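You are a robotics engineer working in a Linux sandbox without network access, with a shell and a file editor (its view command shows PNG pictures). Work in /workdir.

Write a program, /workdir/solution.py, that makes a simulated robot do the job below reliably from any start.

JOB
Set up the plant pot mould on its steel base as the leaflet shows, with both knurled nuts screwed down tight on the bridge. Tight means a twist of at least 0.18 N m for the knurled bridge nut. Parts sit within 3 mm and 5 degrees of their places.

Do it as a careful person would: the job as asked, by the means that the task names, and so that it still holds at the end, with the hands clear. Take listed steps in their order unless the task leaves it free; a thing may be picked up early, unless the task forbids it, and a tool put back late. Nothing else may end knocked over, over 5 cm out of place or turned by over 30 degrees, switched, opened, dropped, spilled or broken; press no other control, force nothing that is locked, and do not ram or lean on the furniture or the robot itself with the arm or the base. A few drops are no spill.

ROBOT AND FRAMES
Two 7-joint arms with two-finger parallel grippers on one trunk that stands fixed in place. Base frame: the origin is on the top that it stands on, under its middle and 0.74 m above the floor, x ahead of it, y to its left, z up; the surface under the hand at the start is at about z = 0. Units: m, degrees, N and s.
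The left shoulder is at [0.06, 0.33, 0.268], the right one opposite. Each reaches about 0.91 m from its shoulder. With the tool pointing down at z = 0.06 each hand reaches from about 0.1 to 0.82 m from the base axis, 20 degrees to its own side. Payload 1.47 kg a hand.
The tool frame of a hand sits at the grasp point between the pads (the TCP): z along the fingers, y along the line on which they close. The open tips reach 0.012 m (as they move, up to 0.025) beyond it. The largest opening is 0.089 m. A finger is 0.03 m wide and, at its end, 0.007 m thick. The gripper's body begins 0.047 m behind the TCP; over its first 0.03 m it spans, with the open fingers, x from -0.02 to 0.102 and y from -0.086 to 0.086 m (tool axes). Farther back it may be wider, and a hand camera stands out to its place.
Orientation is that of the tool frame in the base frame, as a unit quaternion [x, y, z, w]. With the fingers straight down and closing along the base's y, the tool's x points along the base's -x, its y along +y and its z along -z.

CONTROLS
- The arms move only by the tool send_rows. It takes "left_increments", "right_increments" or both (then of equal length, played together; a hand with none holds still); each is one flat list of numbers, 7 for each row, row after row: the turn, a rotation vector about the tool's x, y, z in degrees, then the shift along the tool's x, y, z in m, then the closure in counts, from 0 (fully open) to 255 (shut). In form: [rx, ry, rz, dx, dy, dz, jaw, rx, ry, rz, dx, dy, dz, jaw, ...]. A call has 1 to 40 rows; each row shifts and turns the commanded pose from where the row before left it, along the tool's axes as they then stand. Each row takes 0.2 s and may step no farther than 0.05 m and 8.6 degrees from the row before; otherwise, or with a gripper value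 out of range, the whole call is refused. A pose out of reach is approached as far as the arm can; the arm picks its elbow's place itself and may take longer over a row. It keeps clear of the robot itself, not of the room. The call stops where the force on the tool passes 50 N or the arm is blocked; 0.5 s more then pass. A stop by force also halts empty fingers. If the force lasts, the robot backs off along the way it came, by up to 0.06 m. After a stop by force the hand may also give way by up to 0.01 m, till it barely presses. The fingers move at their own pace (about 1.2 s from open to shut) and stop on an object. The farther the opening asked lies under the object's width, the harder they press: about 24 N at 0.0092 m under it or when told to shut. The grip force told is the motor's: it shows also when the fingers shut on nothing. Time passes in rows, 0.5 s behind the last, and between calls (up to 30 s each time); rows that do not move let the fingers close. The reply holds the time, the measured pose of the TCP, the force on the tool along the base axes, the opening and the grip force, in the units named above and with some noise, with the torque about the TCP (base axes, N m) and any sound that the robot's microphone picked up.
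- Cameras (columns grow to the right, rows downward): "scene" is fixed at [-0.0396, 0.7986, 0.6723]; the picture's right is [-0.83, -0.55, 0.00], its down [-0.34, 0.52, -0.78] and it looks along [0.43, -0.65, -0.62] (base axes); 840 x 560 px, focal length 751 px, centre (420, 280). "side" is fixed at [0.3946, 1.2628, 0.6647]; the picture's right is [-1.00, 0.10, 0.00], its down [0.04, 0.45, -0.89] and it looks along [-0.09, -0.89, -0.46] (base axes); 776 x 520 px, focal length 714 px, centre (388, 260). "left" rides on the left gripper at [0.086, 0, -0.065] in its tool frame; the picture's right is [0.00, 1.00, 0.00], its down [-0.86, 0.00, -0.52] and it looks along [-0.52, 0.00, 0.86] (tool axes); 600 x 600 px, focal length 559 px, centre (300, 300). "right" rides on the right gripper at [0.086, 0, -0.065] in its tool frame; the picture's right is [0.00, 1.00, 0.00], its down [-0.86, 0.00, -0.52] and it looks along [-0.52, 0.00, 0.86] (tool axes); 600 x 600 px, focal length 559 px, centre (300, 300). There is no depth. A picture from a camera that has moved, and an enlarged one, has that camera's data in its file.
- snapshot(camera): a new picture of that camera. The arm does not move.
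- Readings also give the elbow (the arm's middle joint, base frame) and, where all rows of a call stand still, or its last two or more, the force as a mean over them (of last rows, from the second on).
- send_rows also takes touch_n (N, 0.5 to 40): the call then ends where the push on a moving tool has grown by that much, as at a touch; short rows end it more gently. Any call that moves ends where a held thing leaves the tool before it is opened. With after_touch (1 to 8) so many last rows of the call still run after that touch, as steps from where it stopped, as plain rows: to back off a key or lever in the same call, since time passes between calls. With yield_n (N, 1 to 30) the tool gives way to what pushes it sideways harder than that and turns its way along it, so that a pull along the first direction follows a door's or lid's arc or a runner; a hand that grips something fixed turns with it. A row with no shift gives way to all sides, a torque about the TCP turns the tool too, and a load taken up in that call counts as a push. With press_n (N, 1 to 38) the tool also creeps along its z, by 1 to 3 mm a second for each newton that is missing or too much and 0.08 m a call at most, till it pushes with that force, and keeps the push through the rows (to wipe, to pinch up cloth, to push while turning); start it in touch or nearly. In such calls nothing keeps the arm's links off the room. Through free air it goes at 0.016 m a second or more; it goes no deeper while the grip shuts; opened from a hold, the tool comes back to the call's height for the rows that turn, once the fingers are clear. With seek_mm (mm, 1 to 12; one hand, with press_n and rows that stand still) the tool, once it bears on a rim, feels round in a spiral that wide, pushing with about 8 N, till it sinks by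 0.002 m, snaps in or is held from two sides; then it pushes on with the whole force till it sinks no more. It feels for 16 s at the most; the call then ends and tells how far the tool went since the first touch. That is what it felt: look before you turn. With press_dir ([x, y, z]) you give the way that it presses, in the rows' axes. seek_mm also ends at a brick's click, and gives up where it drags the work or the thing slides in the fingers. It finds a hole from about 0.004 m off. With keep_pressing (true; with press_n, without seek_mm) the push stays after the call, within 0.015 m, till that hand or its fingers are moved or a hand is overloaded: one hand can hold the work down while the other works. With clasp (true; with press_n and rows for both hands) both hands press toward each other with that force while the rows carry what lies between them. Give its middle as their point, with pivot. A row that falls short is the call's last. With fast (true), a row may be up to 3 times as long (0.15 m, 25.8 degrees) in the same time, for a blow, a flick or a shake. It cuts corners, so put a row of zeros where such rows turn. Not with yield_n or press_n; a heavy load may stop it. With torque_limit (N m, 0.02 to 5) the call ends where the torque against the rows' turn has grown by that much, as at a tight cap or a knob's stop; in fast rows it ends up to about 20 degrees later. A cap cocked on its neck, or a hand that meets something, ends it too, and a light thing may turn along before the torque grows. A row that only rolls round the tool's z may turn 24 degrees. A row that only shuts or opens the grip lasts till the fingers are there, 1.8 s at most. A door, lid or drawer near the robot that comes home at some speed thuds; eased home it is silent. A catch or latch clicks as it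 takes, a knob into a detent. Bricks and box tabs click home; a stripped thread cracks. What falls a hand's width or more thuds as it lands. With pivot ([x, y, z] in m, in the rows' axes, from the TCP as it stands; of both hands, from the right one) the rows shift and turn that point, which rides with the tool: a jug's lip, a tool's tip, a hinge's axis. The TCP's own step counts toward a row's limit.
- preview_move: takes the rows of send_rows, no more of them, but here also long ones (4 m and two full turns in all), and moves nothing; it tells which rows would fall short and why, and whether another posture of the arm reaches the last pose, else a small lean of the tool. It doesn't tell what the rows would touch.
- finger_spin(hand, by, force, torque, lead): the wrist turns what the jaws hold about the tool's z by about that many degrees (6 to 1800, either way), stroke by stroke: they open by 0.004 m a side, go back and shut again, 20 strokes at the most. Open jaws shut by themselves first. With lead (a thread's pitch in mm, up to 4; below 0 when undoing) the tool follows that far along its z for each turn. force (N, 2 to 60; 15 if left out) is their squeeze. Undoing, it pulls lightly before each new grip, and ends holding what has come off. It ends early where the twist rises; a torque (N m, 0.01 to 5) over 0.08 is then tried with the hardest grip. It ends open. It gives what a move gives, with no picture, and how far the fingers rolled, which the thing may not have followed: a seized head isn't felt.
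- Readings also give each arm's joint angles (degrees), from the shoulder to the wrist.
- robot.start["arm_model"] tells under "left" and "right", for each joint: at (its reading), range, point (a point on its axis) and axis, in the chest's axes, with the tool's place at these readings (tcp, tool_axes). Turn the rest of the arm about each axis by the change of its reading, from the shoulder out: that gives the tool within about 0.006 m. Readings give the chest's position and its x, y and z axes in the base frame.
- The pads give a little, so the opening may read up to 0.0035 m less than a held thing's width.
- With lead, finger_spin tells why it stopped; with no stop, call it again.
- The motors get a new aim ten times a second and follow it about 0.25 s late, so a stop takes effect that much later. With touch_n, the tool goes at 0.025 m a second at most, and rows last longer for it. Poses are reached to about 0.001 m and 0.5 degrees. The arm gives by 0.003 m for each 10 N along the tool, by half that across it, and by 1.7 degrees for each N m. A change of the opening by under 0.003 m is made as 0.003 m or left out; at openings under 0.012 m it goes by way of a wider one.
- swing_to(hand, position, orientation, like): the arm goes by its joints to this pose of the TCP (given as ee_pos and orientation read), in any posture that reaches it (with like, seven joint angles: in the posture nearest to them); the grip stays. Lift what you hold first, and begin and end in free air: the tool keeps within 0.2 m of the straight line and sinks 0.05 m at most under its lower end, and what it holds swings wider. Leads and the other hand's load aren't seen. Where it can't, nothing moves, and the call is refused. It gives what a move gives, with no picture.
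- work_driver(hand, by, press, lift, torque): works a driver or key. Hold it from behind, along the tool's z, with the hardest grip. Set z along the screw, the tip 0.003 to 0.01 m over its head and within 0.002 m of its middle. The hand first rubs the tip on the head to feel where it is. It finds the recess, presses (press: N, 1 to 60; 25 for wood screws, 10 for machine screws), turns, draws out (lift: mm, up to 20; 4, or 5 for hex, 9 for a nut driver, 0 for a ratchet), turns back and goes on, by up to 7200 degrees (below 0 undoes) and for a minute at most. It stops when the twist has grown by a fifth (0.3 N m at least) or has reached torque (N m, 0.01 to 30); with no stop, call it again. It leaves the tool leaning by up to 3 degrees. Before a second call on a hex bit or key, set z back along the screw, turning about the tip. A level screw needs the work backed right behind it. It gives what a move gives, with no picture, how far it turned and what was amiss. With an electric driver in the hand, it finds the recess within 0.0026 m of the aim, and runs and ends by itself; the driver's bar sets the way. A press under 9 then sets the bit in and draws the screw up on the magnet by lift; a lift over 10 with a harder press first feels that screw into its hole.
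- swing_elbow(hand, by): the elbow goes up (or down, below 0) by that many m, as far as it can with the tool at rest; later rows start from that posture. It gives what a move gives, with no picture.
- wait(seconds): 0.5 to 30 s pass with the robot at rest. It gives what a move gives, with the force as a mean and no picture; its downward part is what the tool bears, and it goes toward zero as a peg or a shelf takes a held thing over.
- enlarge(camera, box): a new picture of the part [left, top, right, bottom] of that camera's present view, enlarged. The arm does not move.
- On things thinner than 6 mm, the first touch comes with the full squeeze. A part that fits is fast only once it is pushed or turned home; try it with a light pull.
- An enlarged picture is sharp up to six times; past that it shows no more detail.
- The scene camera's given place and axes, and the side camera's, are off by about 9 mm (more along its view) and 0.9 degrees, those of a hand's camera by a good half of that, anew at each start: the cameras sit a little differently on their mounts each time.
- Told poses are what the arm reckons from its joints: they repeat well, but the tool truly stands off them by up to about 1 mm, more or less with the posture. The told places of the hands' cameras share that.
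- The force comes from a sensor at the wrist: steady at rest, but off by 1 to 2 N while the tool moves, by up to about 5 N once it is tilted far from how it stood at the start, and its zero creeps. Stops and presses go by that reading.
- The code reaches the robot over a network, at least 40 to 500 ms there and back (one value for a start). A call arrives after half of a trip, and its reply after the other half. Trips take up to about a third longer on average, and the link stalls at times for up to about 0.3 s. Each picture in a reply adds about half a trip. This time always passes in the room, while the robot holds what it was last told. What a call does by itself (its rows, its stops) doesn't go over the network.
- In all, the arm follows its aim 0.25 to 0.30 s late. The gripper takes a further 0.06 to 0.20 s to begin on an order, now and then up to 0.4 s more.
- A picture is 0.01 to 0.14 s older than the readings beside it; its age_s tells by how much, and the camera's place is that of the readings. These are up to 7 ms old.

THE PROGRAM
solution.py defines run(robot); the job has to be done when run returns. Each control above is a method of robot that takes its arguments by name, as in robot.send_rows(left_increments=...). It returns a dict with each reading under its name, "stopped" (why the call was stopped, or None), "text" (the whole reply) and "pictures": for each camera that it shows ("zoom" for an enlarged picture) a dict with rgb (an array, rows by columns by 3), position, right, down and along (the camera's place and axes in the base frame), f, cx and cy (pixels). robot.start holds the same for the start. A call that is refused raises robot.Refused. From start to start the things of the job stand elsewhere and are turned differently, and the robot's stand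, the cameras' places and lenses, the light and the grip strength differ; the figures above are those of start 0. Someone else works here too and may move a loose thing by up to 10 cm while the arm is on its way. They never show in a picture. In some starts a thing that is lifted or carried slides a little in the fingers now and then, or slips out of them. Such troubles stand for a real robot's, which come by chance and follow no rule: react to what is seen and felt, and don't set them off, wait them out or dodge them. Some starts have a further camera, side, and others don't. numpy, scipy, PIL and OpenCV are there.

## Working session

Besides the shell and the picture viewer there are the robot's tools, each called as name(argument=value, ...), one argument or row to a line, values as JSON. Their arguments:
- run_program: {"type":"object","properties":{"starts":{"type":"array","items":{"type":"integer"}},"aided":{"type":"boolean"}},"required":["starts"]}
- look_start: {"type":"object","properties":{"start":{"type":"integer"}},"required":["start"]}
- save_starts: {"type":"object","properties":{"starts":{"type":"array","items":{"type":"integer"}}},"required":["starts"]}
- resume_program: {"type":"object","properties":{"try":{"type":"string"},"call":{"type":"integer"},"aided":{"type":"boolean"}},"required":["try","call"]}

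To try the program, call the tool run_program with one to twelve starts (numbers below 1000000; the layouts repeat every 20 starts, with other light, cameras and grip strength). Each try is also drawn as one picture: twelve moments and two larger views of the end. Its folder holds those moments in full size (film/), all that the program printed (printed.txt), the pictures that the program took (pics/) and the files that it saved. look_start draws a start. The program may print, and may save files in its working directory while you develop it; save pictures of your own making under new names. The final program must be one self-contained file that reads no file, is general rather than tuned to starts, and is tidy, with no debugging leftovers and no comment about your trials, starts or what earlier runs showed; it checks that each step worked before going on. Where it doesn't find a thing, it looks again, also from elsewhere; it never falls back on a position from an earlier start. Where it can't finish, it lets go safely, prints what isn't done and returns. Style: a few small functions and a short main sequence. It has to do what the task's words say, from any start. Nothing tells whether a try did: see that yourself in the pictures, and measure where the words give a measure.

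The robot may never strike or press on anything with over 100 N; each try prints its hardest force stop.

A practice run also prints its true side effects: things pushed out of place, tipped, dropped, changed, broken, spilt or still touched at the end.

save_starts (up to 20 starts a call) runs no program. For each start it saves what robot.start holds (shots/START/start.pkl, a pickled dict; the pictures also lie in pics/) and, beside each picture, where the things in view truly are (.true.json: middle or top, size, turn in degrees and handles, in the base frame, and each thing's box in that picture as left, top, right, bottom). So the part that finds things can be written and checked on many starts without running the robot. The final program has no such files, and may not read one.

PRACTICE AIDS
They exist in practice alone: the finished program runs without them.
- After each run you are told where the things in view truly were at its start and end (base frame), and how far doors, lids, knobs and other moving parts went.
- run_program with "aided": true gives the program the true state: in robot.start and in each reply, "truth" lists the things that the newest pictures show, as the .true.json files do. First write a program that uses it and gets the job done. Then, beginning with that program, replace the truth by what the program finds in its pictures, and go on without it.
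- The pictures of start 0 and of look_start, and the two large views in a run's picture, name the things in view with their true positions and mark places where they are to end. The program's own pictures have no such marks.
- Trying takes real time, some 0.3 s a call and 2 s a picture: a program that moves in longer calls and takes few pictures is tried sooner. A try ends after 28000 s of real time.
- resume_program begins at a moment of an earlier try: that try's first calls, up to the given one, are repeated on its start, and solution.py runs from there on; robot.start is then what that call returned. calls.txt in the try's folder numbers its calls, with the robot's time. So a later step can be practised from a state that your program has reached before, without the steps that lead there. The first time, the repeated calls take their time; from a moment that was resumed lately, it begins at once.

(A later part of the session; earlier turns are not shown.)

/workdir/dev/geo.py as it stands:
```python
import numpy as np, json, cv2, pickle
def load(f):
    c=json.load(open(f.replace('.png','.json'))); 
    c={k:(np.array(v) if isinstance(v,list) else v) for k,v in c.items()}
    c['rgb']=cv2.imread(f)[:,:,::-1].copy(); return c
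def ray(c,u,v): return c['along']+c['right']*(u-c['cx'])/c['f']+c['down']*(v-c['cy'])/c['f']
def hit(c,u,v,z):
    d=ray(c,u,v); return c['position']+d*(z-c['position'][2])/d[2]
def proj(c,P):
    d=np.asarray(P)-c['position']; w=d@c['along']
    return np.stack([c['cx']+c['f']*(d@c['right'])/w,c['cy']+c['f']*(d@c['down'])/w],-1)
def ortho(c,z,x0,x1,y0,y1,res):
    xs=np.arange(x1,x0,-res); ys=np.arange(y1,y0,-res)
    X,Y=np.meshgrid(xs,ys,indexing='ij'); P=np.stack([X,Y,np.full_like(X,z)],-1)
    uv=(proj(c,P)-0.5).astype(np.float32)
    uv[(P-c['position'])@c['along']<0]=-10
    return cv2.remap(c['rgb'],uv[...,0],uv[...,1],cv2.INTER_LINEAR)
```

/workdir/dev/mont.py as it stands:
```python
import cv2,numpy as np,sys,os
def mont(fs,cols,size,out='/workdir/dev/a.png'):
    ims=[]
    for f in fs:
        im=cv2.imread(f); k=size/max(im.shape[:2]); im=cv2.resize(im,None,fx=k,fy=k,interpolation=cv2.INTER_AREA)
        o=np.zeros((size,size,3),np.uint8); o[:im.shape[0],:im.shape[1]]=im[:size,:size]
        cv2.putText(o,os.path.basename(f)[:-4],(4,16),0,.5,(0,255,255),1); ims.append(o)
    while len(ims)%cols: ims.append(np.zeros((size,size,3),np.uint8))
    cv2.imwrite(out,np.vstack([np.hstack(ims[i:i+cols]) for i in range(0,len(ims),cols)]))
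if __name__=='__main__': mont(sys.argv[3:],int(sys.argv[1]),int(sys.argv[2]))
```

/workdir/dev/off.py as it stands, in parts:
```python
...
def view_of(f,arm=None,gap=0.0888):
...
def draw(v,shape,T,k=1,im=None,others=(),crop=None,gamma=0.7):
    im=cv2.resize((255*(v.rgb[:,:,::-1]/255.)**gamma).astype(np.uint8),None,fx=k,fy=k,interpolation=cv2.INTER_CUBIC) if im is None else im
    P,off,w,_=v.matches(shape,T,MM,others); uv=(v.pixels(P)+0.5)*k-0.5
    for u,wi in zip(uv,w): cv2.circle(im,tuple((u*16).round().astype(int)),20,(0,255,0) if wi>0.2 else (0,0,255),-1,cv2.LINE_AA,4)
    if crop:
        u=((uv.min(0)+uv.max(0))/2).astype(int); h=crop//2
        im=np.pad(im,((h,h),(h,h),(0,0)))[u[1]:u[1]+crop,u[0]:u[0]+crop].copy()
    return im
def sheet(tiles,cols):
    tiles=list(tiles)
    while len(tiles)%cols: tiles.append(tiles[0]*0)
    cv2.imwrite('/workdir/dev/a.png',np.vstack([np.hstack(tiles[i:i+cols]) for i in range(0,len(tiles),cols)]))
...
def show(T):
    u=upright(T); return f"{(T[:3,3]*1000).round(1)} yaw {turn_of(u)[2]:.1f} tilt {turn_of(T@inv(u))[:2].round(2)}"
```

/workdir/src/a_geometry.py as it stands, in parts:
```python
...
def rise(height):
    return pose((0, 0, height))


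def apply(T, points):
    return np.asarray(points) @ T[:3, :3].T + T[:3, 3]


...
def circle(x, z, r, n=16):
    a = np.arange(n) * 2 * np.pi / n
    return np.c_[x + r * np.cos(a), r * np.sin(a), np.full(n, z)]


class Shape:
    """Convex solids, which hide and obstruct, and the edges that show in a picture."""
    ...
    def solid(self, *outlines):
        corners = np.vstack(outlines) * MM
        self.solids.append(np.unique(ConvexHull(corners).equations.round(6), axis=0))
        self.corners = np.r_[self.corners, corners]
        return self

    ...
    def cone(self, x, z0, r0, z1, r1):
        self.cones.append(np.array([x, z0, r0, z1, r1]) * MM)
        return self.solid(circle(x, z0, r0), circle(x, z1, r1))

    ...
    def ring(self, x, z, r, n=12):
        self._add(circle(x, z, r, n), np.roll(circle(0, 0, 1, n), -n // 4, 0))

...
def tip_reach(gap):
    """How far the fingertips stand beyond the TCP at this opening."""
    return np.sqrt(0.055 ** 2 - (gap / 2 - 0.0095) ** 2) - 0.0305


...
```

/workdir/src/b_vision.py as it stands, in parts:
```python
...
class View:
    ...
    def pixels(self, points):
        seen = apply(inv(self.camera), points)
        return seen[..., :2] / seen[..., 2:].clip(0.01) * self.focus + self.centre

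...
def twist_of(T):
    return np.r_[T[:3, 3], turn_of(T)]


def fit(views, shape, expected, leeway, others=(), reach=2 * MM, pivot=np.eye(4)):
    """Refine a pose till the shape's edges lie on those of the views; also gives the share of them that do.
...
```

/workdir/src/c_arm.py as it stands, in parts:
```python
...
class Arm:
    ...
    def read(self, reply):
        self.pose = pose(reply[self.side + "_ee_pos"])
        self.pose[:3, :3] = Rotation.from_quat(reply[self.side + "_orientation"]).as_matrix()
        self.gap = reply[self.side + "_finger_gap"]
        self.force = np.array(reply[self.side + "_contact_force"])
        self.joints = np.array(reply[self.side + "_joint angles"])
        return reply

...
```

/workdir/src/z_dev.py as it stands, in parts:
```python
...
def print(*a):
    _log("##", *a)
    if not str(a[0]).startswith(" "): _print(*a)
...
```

```bash
cd /workdir && python3 dev/mont.py 3 600 runs/012_start19/v0{21,22,23,27,28,29}.jpg; cp dev/a.png dev/b.png;  python3 dev/mont.py 3 600 runs/012_start19/v0{50,51,52,55,57,58}.jpg; sed -n 400,495p runs/012_start19/log.txt | cut -c1-200
```

```text
[376s 361r]   right at [455.2 -30.2  56.9] yaw -149.9 tilt [-0.  0.] F [ 0.6 -0.4  0.1] gap 41.5 J7 10 
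[376s 361r] view 48 right tool [455.2 -30.2  56.9] yaw -149.9 tilt [-0.  0.] gap 41.5
[376s 361r]    fit v48 n=80 [454.4 -30.    8.7] yaw 0.0 tilt [-0. -0.] share 0.56 of 73 moved [-0.25  0.12  0.17 -0.   -0.    0.  ]
[376s 362r]    fit v48 n=80 [454.8 -29.5   9.5] yaw -0.0 tilt [-0.11  0.18] share 0.58 of 73 moved [ 1.1   0.57  0.96 -0.11  0.18 -0.  ]
[378s 363r]   right at [454.5 -30.4  35.5] yaw -149.9 tilt [-0.14  0.08] F [ 0.4 -0.6 -0.1] gap 41.5 J7 11 
[379s 364r]   right at [454.  -30.1  35.3] yaw -150.0 tilt [-0.14  0.08] F [ 0.9 -0.9  0.1] gap 28.1 J7 11 
[382s 367r]   right at [454.3 -30.5 268.9] yaw -150.0 tilt [-0.03  0.11] F [ 0.5 -0.3 -0.7] gap 28.1 J7 8 
[384s 369r]   left at [510.4 329.1 330.4] yaw 179.9 tilt [-0.11  0.  ] F [-0.2  0.5 -0.3] gap 37.7 J7 -0 
[387s 372r]   right at [188.3 107.1 270.5] yaw -20.3 tilt [0.02 0.11] F [ 0.5 -0.5 -0.7] gap 28.1 J7 -87 
[388s 373r]   right at [188.  107.3 269.8] yaw -20.1 tilt [0.02 0.11] F [ 0.5 -0.4 -0.7] gap 28.1 J7 -87 
[388s 374r] view 49 right tool [188.  107.3 269.8] yaw -20.1 tilt [0.02 0.11] gap 28.1
[388s 374r]    fit v49 n=316 [261.6 120.2   9.3] yaw 9.7 tilt [-0. -0.] share 0.22 of 152 moved [ 0.05  0.   -0.   -0.   -0.   -0.17]
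[388s 374r]    fit v49 n=316 [264.2 119.9   9.8] yaw 8.9 tilt [ 0.05 -0.09] share 0.75 of 146 moved [ 0.58 -0.37  0.41  0.01 -0.18  0.01]
[388s 374r]    fit v49 n=80 [190.1 107.7 243.7] yaw 129.9 tilt [-0.35 -1.03] share 0.52 of 61 moved [-1.08 -1.84  0.71 -0.64  1.02  0.  ]
[388s 374r] ##    hold nut [-1.3   1.04 -0.7  -0.04 -1.2  -0.  ] 0.52
[393s 378r]   right at [188.5 107.2 168.2] yaw -21.2 tilt [0.51 0.84] F [ 0.5 -0.2 -0.5] gap 28.1 J7 -86 
[394s 378r]   right at [188.2 107.2 168.1] yaw -21.2 tilt [0.51 0.84] F [ 0.4 -0.4 -0.4] gap 28.1 J7 -86 
[394s 379r] view 50 right tool [188.2 107.2 168.1] yaw -21.2 tilt [0.51 0.84] gap 28.1
[394s 379r]    fit v50 n=316 [264.2 119.8   9.9] yaw 9.0 tilt [ 0.02 -0.02] share 0.76 of 152 moved [-0.06 -0.12  0.13  0.01 -0.02  0.07]
[394s 379r]    fit v50 n=316 [264.2 119.7  10. ] yaw 9.0 tilt [-0.01 -0.21] share 0.77 of 151 moved [-0.05 -0.13  0.26 -0.08 -0.11  0.07]
[394s 379r]    fit v50 n=80 [190.3 107.6 141.9] yaw 128.8 tilt [ 0.09 -0.37] share 0.61 of 61 moved [-0.37 -0.19 -0.03 -0.04  0.06 -0.  ]
[394s 379r] ##    hold nut [-1.68  1.02 -0.68 -0.05 -1.28  0.  ] 0.61
[396s 381r]   right at [188.2 106.8 149.7] yaw -21.2 tilt [0.51 0.84] F [ 0.4 -0.4 -0.4] gap 28.1 J7 -86 
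[397s 382r]   right at [188.2 107.  150.1] yaw -21.2 tilt [0.51 0.84] F [ 0.5 -0.3 -0.6] gap 28.1 J7 -86 
[397s 382r] view 51 right tool [188.2 107.  150.1] yaw -21.2 tilt [0.51 0.84] gap 28.1
[397s 382r]    fit v51 n=316 [264.1 119.9  10. ] yaw 9.0 tilt [ 0.02 -0.02] share 0.84 of 135 moved [-0.08  0.11  0.08  0.01 -0.02  0.02]
[397s 383r]    fit v51 n=316 [264.  119.9  10.1] yaw 9.0 tilt [ 0.09 -0.06] share 0.79 of 135 moved [-0.16  0.15  0.16  0.06 -0.05  0.  ]
[397s 383r]    fit v51 n=80 [190.3 107.6 124. ] yaw 128.8 tilt [ 0.07 -0.43] share 0.60 of 60 moved [ 0.14 -0.13  0.01 -0.04  0.05  0.  ]
[397s 383r] ##    hold nut [-1.6   1.19 -0.69 -0.05 -1.34 -0.  ] 0.6
[398s 384r]   right at [188.5 107.5 148.6] yaw -21.2 tilt [0.23 1.24] F [ 0.6 -0.3 -0.5] gap 28.1 J7 -86 
[400s 385r]   right at [188.  107.5 141.9] yaw -21.2 tilt [0.23 1.24] F [ 0.3 -0.5  0.3] gap 28.1 J7 -86 ["stopped in row 5 (right hand): the force on the tool changed by as much as was asked; the com
[400s 385r] ## nut in [-0.1  0.1 -1.2  0.1  0.2 -0.2] [ 0.3 -0.5  0.3]
[466s 451r]   right at [189.2 106.8 138.3] yaw 98.8 tilt [0.51 0.77] F [ 0.7 -0.4 -0.1] gap 42.3 J7 155 ['fingers rolled: 1140.0', 'strokes: 7']
[466s 451r] ## ['fingers rolled: 1140.0', 'strokes: 7'] [0.19 0.11 0.14]
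[525s 519r]   right at [189.5 107.4 135.4] yaw -150.1 tilt [0.3  0.67] F [ 0.8 -0.3 -0.2] gap 41.5 J7 46 ['fingers rolled: 642.0', 'strokes: 6', 'stopped: the twist at the wrist rose to the torque ask
[525s 519r] ## ['fingers rolled: 642.0', 'strokes: 6', 'stopped: the twist at the wrist rose to the torque asked for'] [0.19 0.11 0.14]
[526s 520r]   right at [189.4 107.4 135.4] yaw -150.1 tilt [0.3  0.67] F [ 0.8 -0.4 -0.2] gap 41.5 J7 46 
[528s 521r]   right at [188.8 106.8 175.2] yaw -150.2 tilt [0.44 0.59] F [ 0.7 -0.3 -0.1] gap 41.5 J7 43 
[529s 522r]   right at [188.7 106.8 174.9] yaw -150.1 tilt [0.3  0.67] F [ 0.7 -0.4 -0.3] gap 41.5 J7 43 
[529s 523r] view 52 right tool [188.7 106.8 174.9] yaw -150.1 tilt [0.3  0.67] gap 41.5
[529s 523r]    fit v52 n=80 [190.2 108.2 109.8] yaw 129.0 tilt [-0.  0.] share 0.48 of 72 moved [-0.08 -0.27 -0.17  0.   -0.    0.  ]
[529s 523r]    fit v52 n=80 [189.5 107.6 108.4] yaw 129.0 tilt [-0.08  0.31] share 0.52 of 72 moved [-0.39 -1.38  1.41  0.32 -0.13 -0.  ]
[529s 523r] ## nut sits [-0.1 -0.3 -0.2  0.  -0.  -0. ]
[531s 524r]   right at [189.2 106.5 270. ] yaw -150.2 tilt [0.44 0.59] F [ 0.9 -0.4 -0.1] gap 41.5 J7 41 
[533s 525r]   left at [362.9 542.5 330. ] yaw -145.1 tilt [-0.11 -0.03] F [ 0.4  0.  -0.1] gap 37.7 J7 0 
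[535s 527r]   right at [ 480.1 -161.2  270.1] yaw -150.1 tilt [0.05 0.25] F [ 0.7 -0.3 -0.3] gap 41.5 J7 -8 
[536s 527r]   right at [ 480.1 -159.2  269.9] yaw -150.0 tilt [-0.06  0.22] F [ 0.7 -0.3 -0.2] gap 41.5 J7 -8 
[537s 528r]   right at [ 480.1 -159.2  269.9] yaw -150.0 tilt [-0.06  0.22] F [ 0.7 -0.3 -0.1] gap 41.5 J7 -8 
[537s 528r] view 53 right tool [ 480.1 -159.2  269.9] yaw -150.0 tilt [-0.06  0.22] gap 41.5
[537s 528r]    fit v53 n=80 [ 480.  -159.4    9.1] yaw 0.0 tilt [-0.  0.] share 0.45 of 73 moved [-0.01  0.18 -0.02 -0.    0.    0.  ]
[537s 528r]    fit v53 n=80 [ 479.9 -158.3    9.4] yaw 0.0 tilt [-0.07  0.1 ] share 0.44 of 73 moved [-0.13  0.24  0.27 -0.1   0.02 -0.  ]
[546s 534r]   right at [ 480.2 -159.8   57.8] yaw -150.0 tilt [-0.2  0.3] F [ 0.7 -0.4  0. ] gap 41.5 J7 -8 
[547s 535r]   right at [ 480.3 -159.8   58. ] yaw -150.0 tilt [-0.06  0.22] F [ 0.8 -0.4 -0.1] gap 41.5 J7 -8 
[547s 535r] view 54 right tool [ 480.3 -159.8   58. ] yaw -150.0 tilt [-0.06  0.22] gap 41.5
[547s 535r]    fit v54 n=80 [ 480.2 -159.2    8.9] yaw 0.0 tilt [-0.    0.01] share 0.51 of 73 moved [ 0.19  0.19 -0.15 -0.    0.01  0.  ]
[547s 535r]    fit v54 n=80 [ 477.5 -161.1    5.9] yaw 0.0 tilt [ 0.09 -0.1 ] share 0.50 of 73 moved [-0.43 -0.37 -0.18  0.09 -0.1   0.  ]
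[549s 537r]   right at [ 480.4 -159.7   36.4] yaw -150.0 tilt [-0.06  0.22] F [ 0.9 -0.4  0. ] gap 41.5 J7 -8 
[550s 538r]   right at [ 480.2 -159.7   36.2] yaw -150.0 tilt [-0.06  0.22] F [ 0.8 -0.1  0.2] gap 27.5 J7 -8 
[554s 541r]   right at [ 479.5 -159.2  270. ] yaw -150.0 tilt [-0.2  0.3] F [ 0.7 -0.4 -1. ] gap 27.5 J7 -8 
[556s 544r]   right at [337.6 131.8 269.6] yaw -50.9 tilt [-0.31 -0.11] F [ 0.9 -0.4 -0.8] gap 27.5 J7 -70 
[557s 545r]   right at [338.  131.4 269.8] yaw -51.0 tilt [-0.31 -0.11] F [ 0.9 -0.5 -0.8] gap 27.5 J7 -70 
[557s 546r] view 55 right tool [338.  131.4 269.8] yaw -51.0 tilt [-0.31 -0.11] gap 27.5
[557s 546r]    fit v55 n=316 [263.9 119.8   9.9] yaw 9.0 tilt [-0.  0.] share 0.38 of 87 moved [-0.14  0.01 -0.06 -0.    0.01  0.04]
[557s 546r]    fit v55 n=316 [264.3 119.5   6.5] yaw 9.1 tilt [-0.09 -0.03] share 0.65 of 87 moved [ 0.36 -0.71 -0.49 -0.11  0.01  0.14]
[557s 546r]    fit v55 n=80 [338.9 131.5 243.2] yaw 99.0 tilt [-0.75 -0.49] share 0.55 of 53 moved [ 0.08 -0.84  0.26 -0.31  0.5  -0.  ]
[557s 546r] ##    hold nut [-0.08  0.75 -0.26 -0.02 -0.59  0.  ] 0.55
[562s 550r]   right at [337.3 131.2 164.7] yaw -51.0 tilt [0.1  0.21] F [ 0.7 -0.3 -0.7] gap 27.5 J7 -70 
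[563s 551r]   right at [337.3 131.3 165.1] yaw -51.0 tilt [0.15 0.31] F [ 0.7 -0.4 -0.7] gap 27.5 J7 -70 
[563s 552r] view 56 right tool [337.3 131.3 165.1] yaw -51.0 tilt [0.15 0.31] gap 27.5
[563s 552r]    fit v56 n=316 [264.7 119.6   6.5] yaw 9.2 tilt [-0.01  0.01] share 0.65 of 103 moved [ 0.35  0.05 -0.02 -0.01  0.01  0.04]
[563s 552r]    fit v56 n=316 [264.9 119.5   6. ] yaw 9.2 tilt [-0.   -0.05] share 0.73 of 103 moved [ 0.56 -0.1  -0.51  0.08 -0.03  0.07]
[563s 552r]    fit v56 n=80 [338.5 131.4 138.5] yaw 99.0 tilt [-0.62 -0.35] share 0.57 of 60 moved [-0.3  -0.51 -0.05 -0.22  0.36  0.  ]
[563s 552r] ##    hold nut [-0.4   1.04 -0.22 -0.03 -1.01 -0.  ] 0.57
[565s 554r]   right at [337.7 131.1 146.2] yaw -51.0 tilt [0.55 0.62] F [ 0.8 -0.4 -0.8] gap 27.5 J7 -70 
[566s 555r]   right at [337.7 131.  146.5] yaw -51.0 tilt [0.55 0.62] F [ 0.7 -0.4 -0.7] gap 27.5 J7 -70 
[566s 556r] view 57 right tool [337.7 131.  146.5] yaw -51.0 tilt [0.55 0.62] gap 27.5
[566s 556r]    fit v57 n=316 [264.8 119.4   6. ] yaw 9.1 tilt [ 0.01 -0.01] share 0.61 of 93 moved [-0.15 -0.06  0.02  0.   -0.01 -0.08]
[566s 556r]    fit v57 n=316 [264.9 119.1   6. ] yaw 9.3 tilt [-0.15 -0.19] share 0.64 of 94 moved [ 0.06  0.59  0.01 -0.16 -0.12 -0.88]
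[566s 556r]    fit v57 n=80 [338.5 131.1 119.7] yaw 99.0 tilt [-0.2  -0.01] share 0.52 of 53 moved [-0.12  0.34 -0.18  0.02 -0.02 -0.  ]
[566s 556r] ##    hold nut [-0.35  0.69 -0.03 -0.02 -0.99  0.  ] 0.52
[568s 558r]   right at [337.7 130.6 145. ] yaw -51.0 tilt [0.55 0.62] F [ 0.8 -0.4 -0.7] gap 27.5 J7 -70 
[569s 560r]   right at [337.1 131.8 143. ] yaw -51.1 tilt [0.45 0.67] F [-1.1  1.2 -0.8] gap 27.3 J7 -70 ["stopped in row 5 (right hand): the force on the tool changed by as much as was asked; the com
[569s 560r] ## nut in [ 0.7  0.9  3.2  0.1  0.3 -0.2] [-1.1  1.2 -0.8]
[636s 642r]   right at [337.2 132.  138.6] yaw 48.9 tilt [0.58 0.39] F [ 0.6 -0.3 -0.2] gap 41.5 J7 176 ['fingers rolled: 1160.0', 'strokes: 7']
[636s 642r] ## ['fingers rolled: 1160.0', 'strokes: 7'] [0.34 0.13 0.14]
[695s 719r]   right at [336.9 131.5 135.4] yaw -177.0 tilt [0.91 0.25] F [ 0.5 -0.3 -0.1] gap 41.5 J7 52 ['fingers rolled: 642.0', 'strokes: 6', 'stopped: the twist at the wrist rose to the torque ask
[695s 719r] ## ['fingers rolled: 642.0', 'strokes: 6', 'stopped: the twist at the wrist rose to the torque asked for'] [0.34 0.13 0.14]
[696s 720r]   right at [336.9 131.5 135.4] yaw -177.0 tilt [0.91 0.25] F [ 0.5 -0.3 -0.2] gap 41.5 J7 52 
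[697s 721r]   right at [336.5 131.3 175.7] yaw -177.0 tilt [1.02 0.26] F [ 0.6 -0.5 -0.5] gap 41.5 J7 53 
[698s 721r]   right at [336.6 131.4 175.8] yaw -177.0 tilt [0.91 0.25] F [ 0.7 -0.6 -0.4] gap 41.5 J7 53 
[698s 722r] view 58 right tool [336.6 131.4 175.8] yaw -177.0 tilt [0.91 0.25] gap 41.5
[698s 722r]    fit v58 n=80 [338.7 131.4 106. ] yaw 99.1 tilt [-0. -0.] share 0.21 of 73 moved [ 0.08  0.05  0.03 -0.    0.   -0.  ]
[698s 722r]    fit v58 n=80 [335.3 132.1 105.9] yaw 99.1 tilt [ 0.03 -0.03] share 0.49 of 73 moved [-0.11  0.49 -0.09 -0.02 -0.02  0.  ]
[698s 722r] ## nut sits [ 1.3  3.3 -0.1 -0.  -0.   0. ]
[700s 723r]   right at [336.8 131.  270.3] yaw -177.0 tilt [1.02 0.26] F [ 0.5 -0.3 -0.4] gap 41.5 J7 54 
```

View /workdir/dev/a.png

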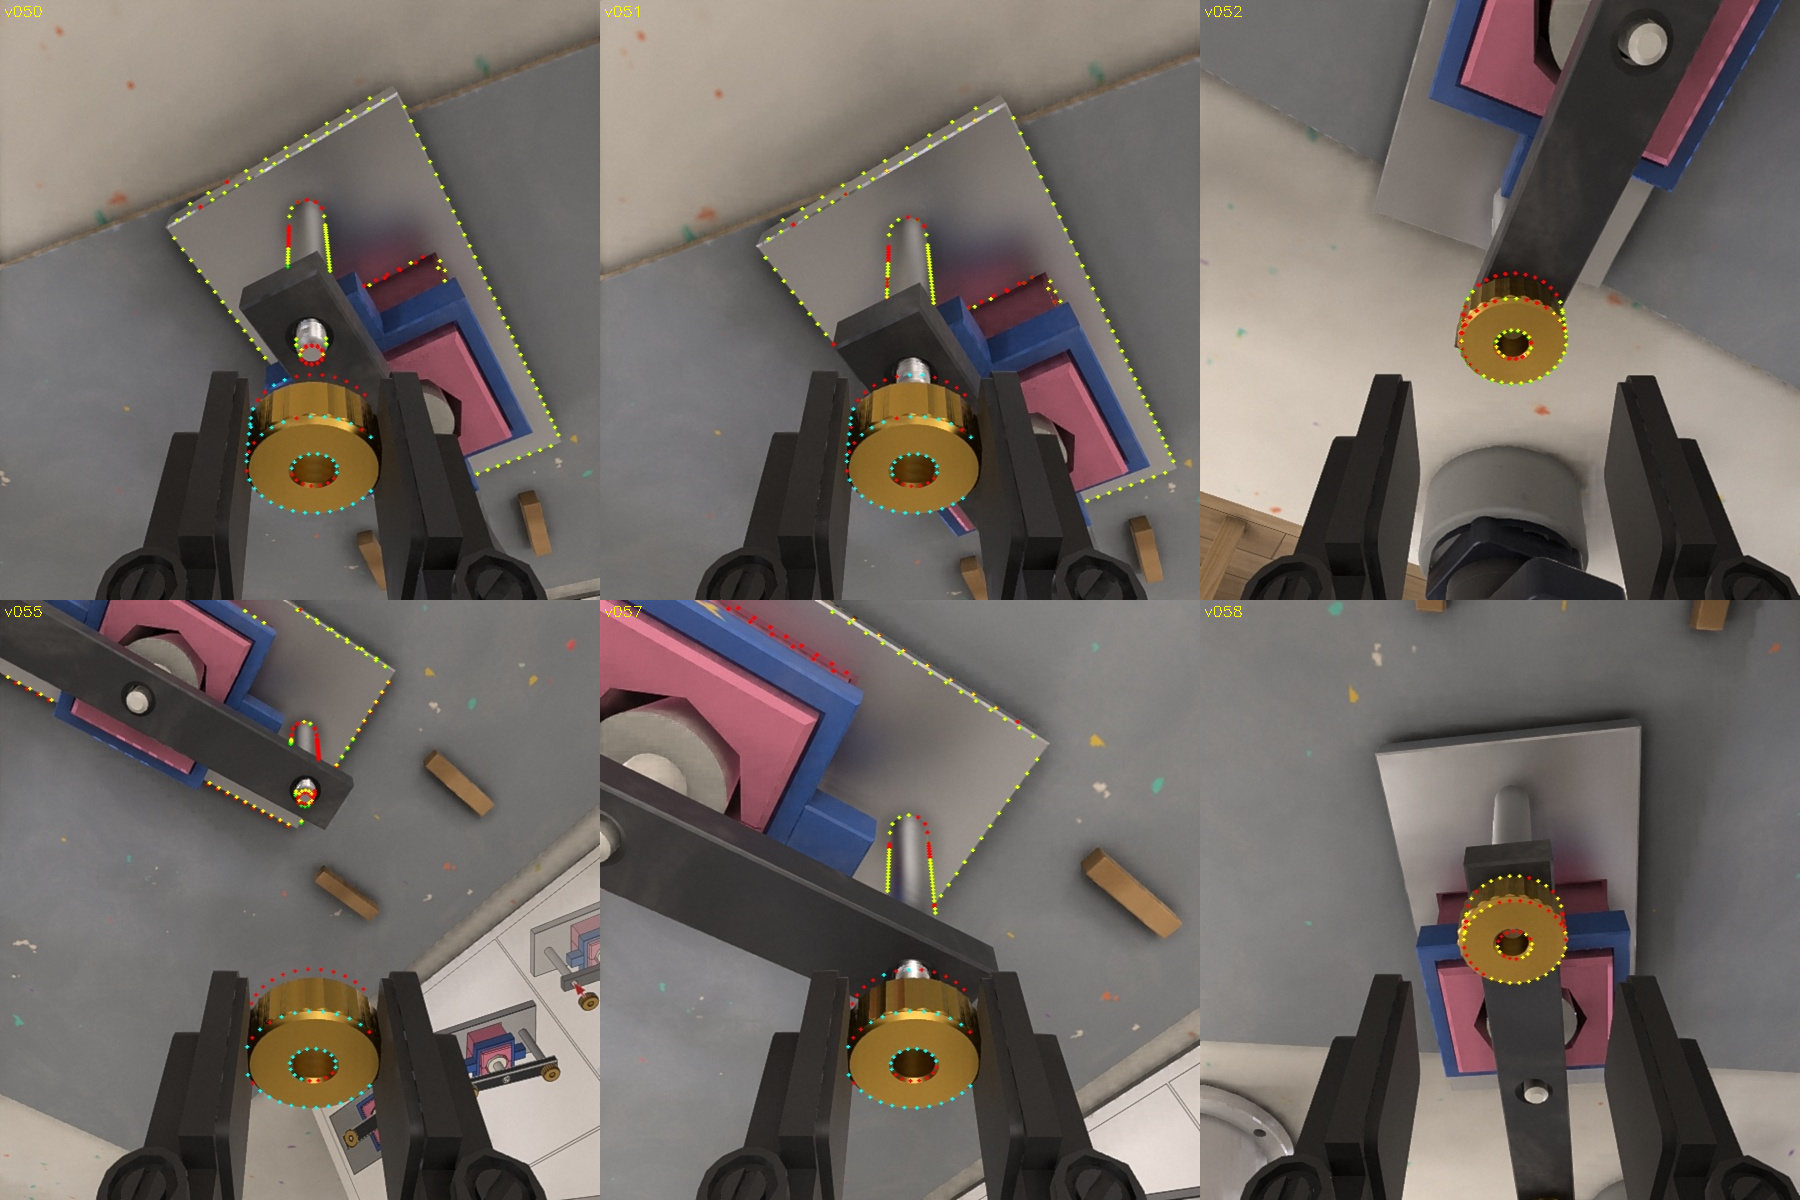

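```bash
cd /workdir && cat > dev/z1.py <<'E'
exec(open('/workdir/dev/off.py').read())
R='runs/012_start19/'
def crop(n,c,h=100,k=3):
    v=view_of(R+f'v{n:03d}.pkl'); im=(255*(v.rgb[:,:,::-1]/255.)**0.7).astype(np.uint8)
    return cv2.resize(im[c[1]-h:c[1]+h,c[0]-h:c[0]+h],None,fx=k,fy=k,interpolation=cv2.INTER_CUBIC)
sheet([crop(48,(313,340)),crop(50,(313,410)),crop(52,(313,330)),crop(55,(313,440)),crop(56,(313,350)),crop(58,(313,330))],3)
E
python3 dev/z1.py
```

```text
(no output)
```

View /workdir/dev/a.png

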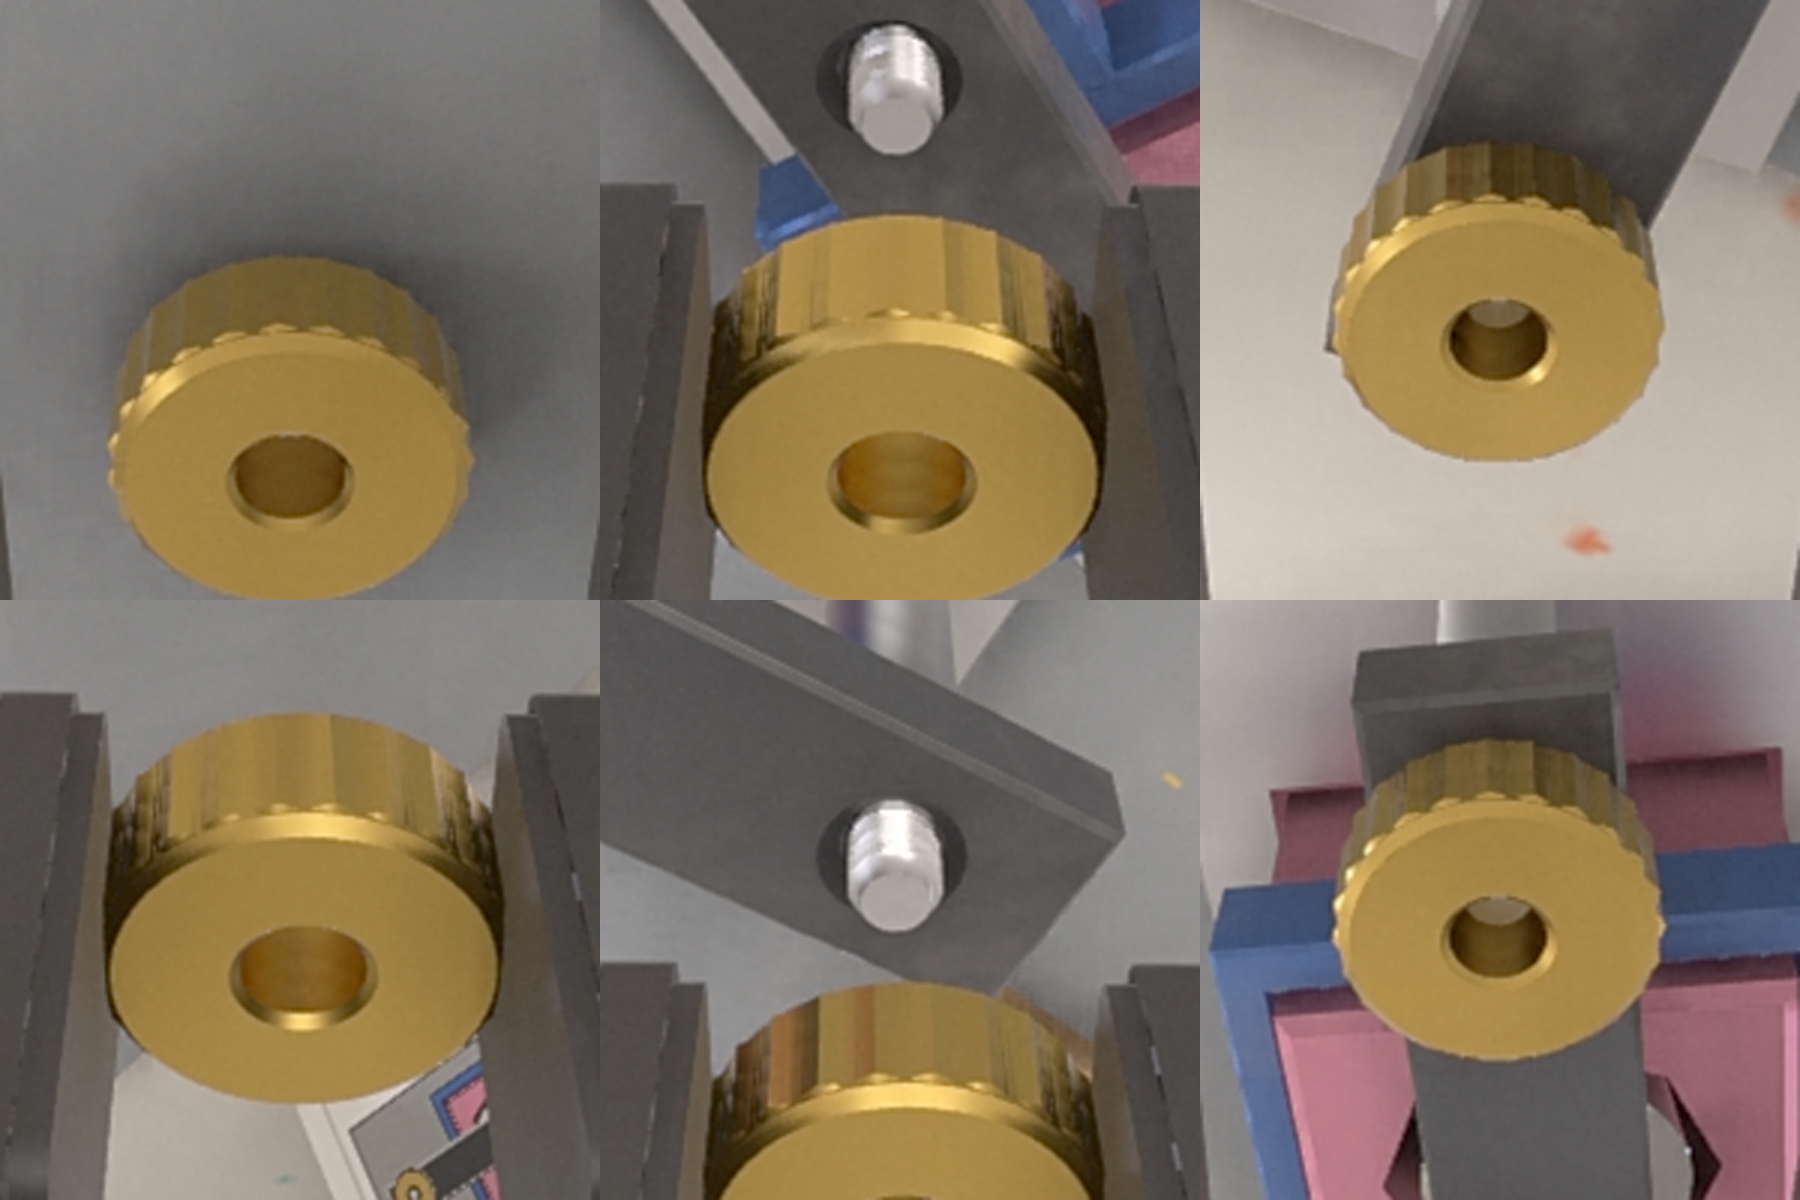

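```bash
cd /workdir && cat > dev/z2.py <<'E'
exec(open('/workdir/dev/off.py').read())
R='runs/012_start19/'
F=pickle.load(open(R+'fits.pkl','rb'))
def last(view,n): return [f for f in F if f['view']==view and f['n']==n][-1]['T']
def nut(p):
    s=Shape().cone(0,p[0],p[1],p[2],p[1]).solid(circle(0,0,13),circle(0,14,13.0))
    for z,r,n in ((p[0],p[1],32),(p[2],p[1],32),(14,p[3],32),(14,p[4],16)): s.ring(0,z,r,n)
    return s
ids=[47,48,50,52,53,54,55,56,58]
V=[view_of(R+f'v{n:03d}.pkl') for n in ids]; T=[last(n,80) for n in ids]
T[-1]=T[-1]@rise(0.003); T[5]=[f for f in F if f['view']==54][0]['T']
from scipy.optimize import minimize
def score(p,refit=True):
    s=nut(p); out=[]
    for i,v in enumerate(V):
        t,sh=fit([v],s,T[i],[3,3,3,.3,.3,1]); out.append(sh)
        if refit: T[i]=t
    return np.array(out)
p=np.array([2,13.9,12,13.1,5.0])
print(score(p),score(p))
for it in range(2):
  for k,ds in enumerate([(-1,-.5,0,.5,1),(-.3,-.15,0,.15,.3),(-1,-.5,0,.5,1),(-.4,-.2,0,.2,.4),(-.6,-.3,0,.3)]):
    sc=[score(p+np.eye(5)[k]*d,False).mean() for d in ds]; p[k]+=ds[np.argmax(sc)]; print(k,np.array(sc),p); score(p)
for n,v,t in zip(ids,V,T): print(n,show(t), (twist_of(inv(v.tool)@t)*K)[:3])
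s=nut(p)
sheet([draw(v,s,t,3,crop=600) for v,t in list(zip(V,T))[1:7]],3)
E
python3 dev/z2.py
```

```text
[0.39 0.67 0.76 0.68 0.42 0.7  0.79 0.8  0.39] [0.42 0.66 0.76 0.68 0.49 0.68 0.85 0.84 0.67]
0 [0.61 0.63 0.67 0.69 0.7 ] [ 3.  13.9 12.  13.1  5. ]
1 [0.56 0.65 0.71 0.73 0.73] [ 3.  14.2 12.  13.1  5. ]
2 [0.69 0.71 0.74 0.74 0.73] [ 3.  14.2 12.5 13.1  5. ]
3 [0.71 0.74 0.75 0.74 0.63] [ 3.  14.2 12.5 13.1  5. ]
4 [0.67 0.74 0.74 0.72] [ 3.  14.2 12.5 13.1  5. ]
0 [0.71 0.73 0.74 0.73 0.7 ] [ 3.  14.2 12.5 13.1  5. ]
1 [0.71 0.73 0.74 0.74 0.74] [ 3.   14.35 12.5  13.1   5.  ]
2 [0.71 0.73 0.75 0.72 0.64] [ 3.   14.35 12.5  13.1   5.  ]
3 [0.66 0.73 0.74 0.74 0.68] [ 3.   14.35 12.5  13.1   5.  ]
4 [0.66 0.73 0.75 0.73] [ 3.   14.35 12.5  13.1   5.  ]
47 [454.1 -29.9  10.5] yaw 0.0 tilt [ 0.04 -0.05] [ -0.5   -0.65 259.07]
48 [453.  -30.5   7.6] yaw 0.0 tilt [-0.11  0.08] [-2.05 -0.9  49.26]
50 [191.7 107.  140.8] yaw 128.8 tilt [ 0.41 -0.15] [-3.82  1.   27.27]
52 [188.9 107.6 108.1] yaw 129.0 tilt [-0.03  0.16] [ 1.04  0.1  66.84]
53 [ 479.8 -158.8   11.1] yaw 0.0 tilt [-0.07  0.09] [  0.96  -0.26 258.8 ]
54 [ 479.1 -159.5    7.9] yaw 0.0 tilt [-0.02 -0.03] [-0.74 -0.82 50.13]
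55 [340.6 129.8 241.4] yaw 99.0 tilt [-0.72 -0.38] [-2.74  1.08 28.4 ]
56 [339.9 129.8 136.9] yaw 99.0 tilt [-0.47 -0.18] [-2.95  1.2  28.19]
58 [337.3 132.9 108.5] yaw 99.1 tilt [ 0.05 -0.04] [ 1.05 -0.34 67.32]
```

View /workdir/dev/a.png

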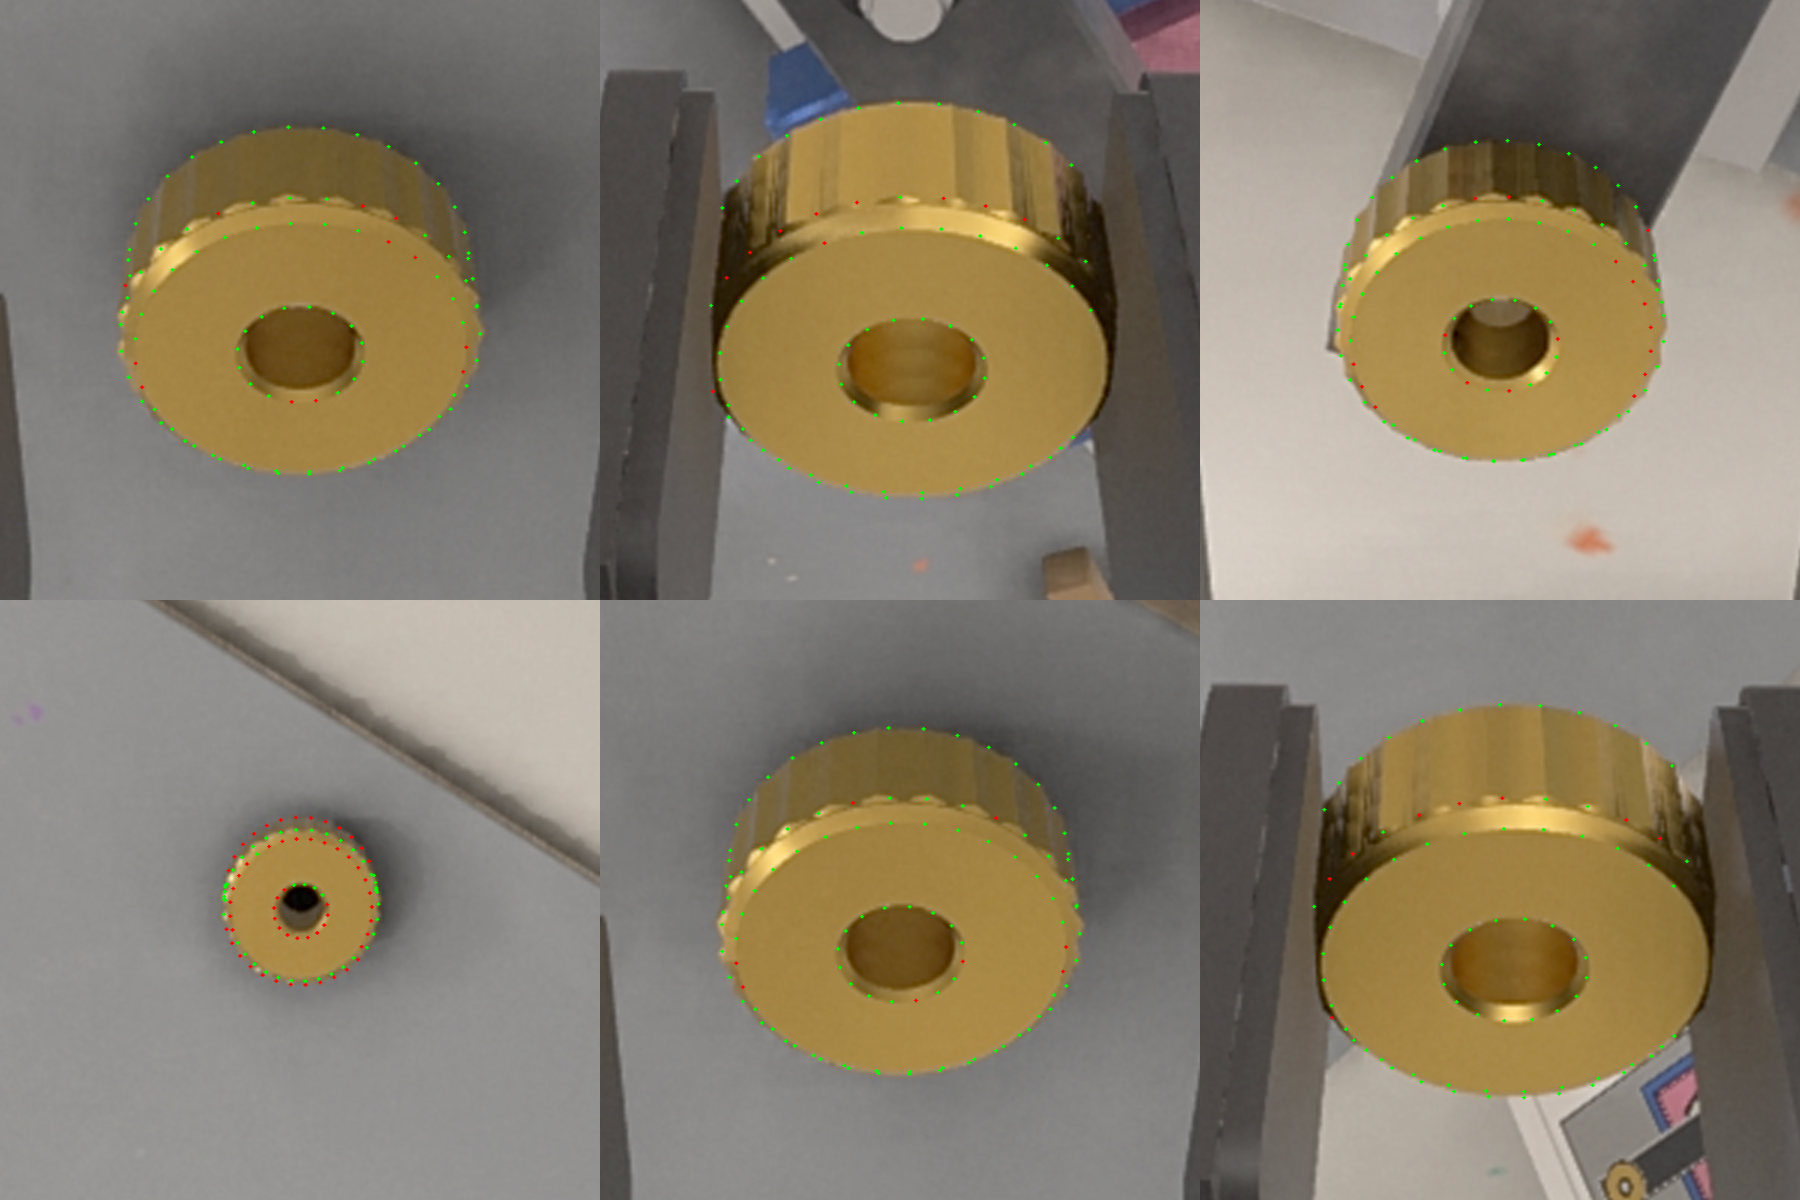

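```bash
cd /workdir && cat > dev/z3.py <<'E'
exec(open('/workdir/dev/off.py').read())
R='runs/012_start19/'
for n in (21,22,23,38,39,40,50,55,56,33,34,44,45):
    v=view_of(R+f'v{n:03d}.pkl')
    print(n,v.arm.side,v.pixels(apply(v.tool,[(0,0,0.0),(0,0,0.02),(0,0.001,0.02)])).ravel(), twist_of(inv(v.tool)@v.told)*K, v.focus,v.centre)
def crop(n,c,h=100,k=3):
    v=view_of(R+f'v{n:03d}.pkl'); im=(255*(v.rgb[:,:,::-1]/255.)**0.7).astype(np.uint8)
    im=cv2.resize(im,None,fx=k,fy=k,interpolation=cv2.INTER_CUBIC)
    g=v.arm.gap; t=tip_reach(g)
    for p in v.pixels(apply(v.tool,[(x,y*g/2,z) for x in (-0.011,0.011) for y in (-1,1) for z in (t,t-0.02)])): cv2.circle(im,tuple(((p+.5)*k-.5).round().astype(int)),3,(0,0,255),-1)
    return im[k*(c[1]-h):k*(c[1]+h),k*(c[0]-h):k*(c[0]+h)]
sheet([crop(38,(313,440)),crop(50,(313,440)),crop(55,(313,440)),crop(40,(313,440)),crop(44,(300,440)),crop(45,(300,440))],3)
E
python3 dev/z3.py
```

```text
21 right [310.83 520.13 309.15 438.81 313.86 438.81] [ 86.9    0.75 -63.47 -24.45 -24.37  87.54] 558.8 [299.5 299.5]
22 right [310.   519.64 308.4  438.4  313.12 438.4 ] [ 86.67   0.93 -63.56 -24.41 -24.31  87.58] 558.8 [299.5 299.5]
23 right [310.04 520.62 308.43 439.23 313.15 439.23] [ 86.76   0.94 -63.46 -24.39 -24.3   87.6 ] 558.8 [299.5 299.5]
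38 right [315.96 522.6  313.48 441.03 318.19 441.03] [ 87.32  -0.18 -63.35 -24.44 -24.32  87.58] 558.8 [299.5 299.5]
39 right [314.03 522.43 312.03 440.82 316.74 440.82] [ 87.42   0.54 -63.27 -24.39 -24.51  87.69] 558.8 [299.5 299.5]
40 right [316.74 522.57 314.35 440.95 319.06 440.94] [ 87.44   0.04 -63.27 -24.39 -24.51  87.69] 558.8 [299.5 299.5]
50 right [309.9  515.11 308.3  434.1  313.04 434.09] [ 85.59   0.98 -63.57 -24.45 -24.35  87.6 ] 558.8 [299.5 299.5]
55 right [309.63 517.88 308.05 436.62 312.78 436.62] [ 86.1    0.99 -63.46 -24.44 -24.31  87.6 ] 558.8 [299.5 299.5]
56 right [309.13 516.48 307.56 435.39 312.29 435.39] [ 86.08   1.02 -63.54 -24.54 -24.34  87.58] 558.8 [299.5 299.5]
33 left [309.13 512.33 308.5  436.31 313.03 436.34] [ 85.9   -0.36 -63.61 -24.38 -24.31  87.51] 558.8 [299.5 299.5]
34 left [309.8  512.46 309.09 436.46 313.62 436.48] [ 86.08  -0.16 -63.64 -24.37 -24.41  87.71] 558.8 [299.5 299.5]
44 left [309.96 511.46 309.24 435.27 313.78 435.3 ] [ 85.63  -0.38 -63.37 -24.43 -24.42  87.57] 558.8 [299.5 299.5]
45 left [308.98 510.24 308.46 434.39 313.   434.42] [ 85.6   -0.08 -63.67 -24.37 -24.45  87.6 ] 558.8 [299.5 299.5]
```

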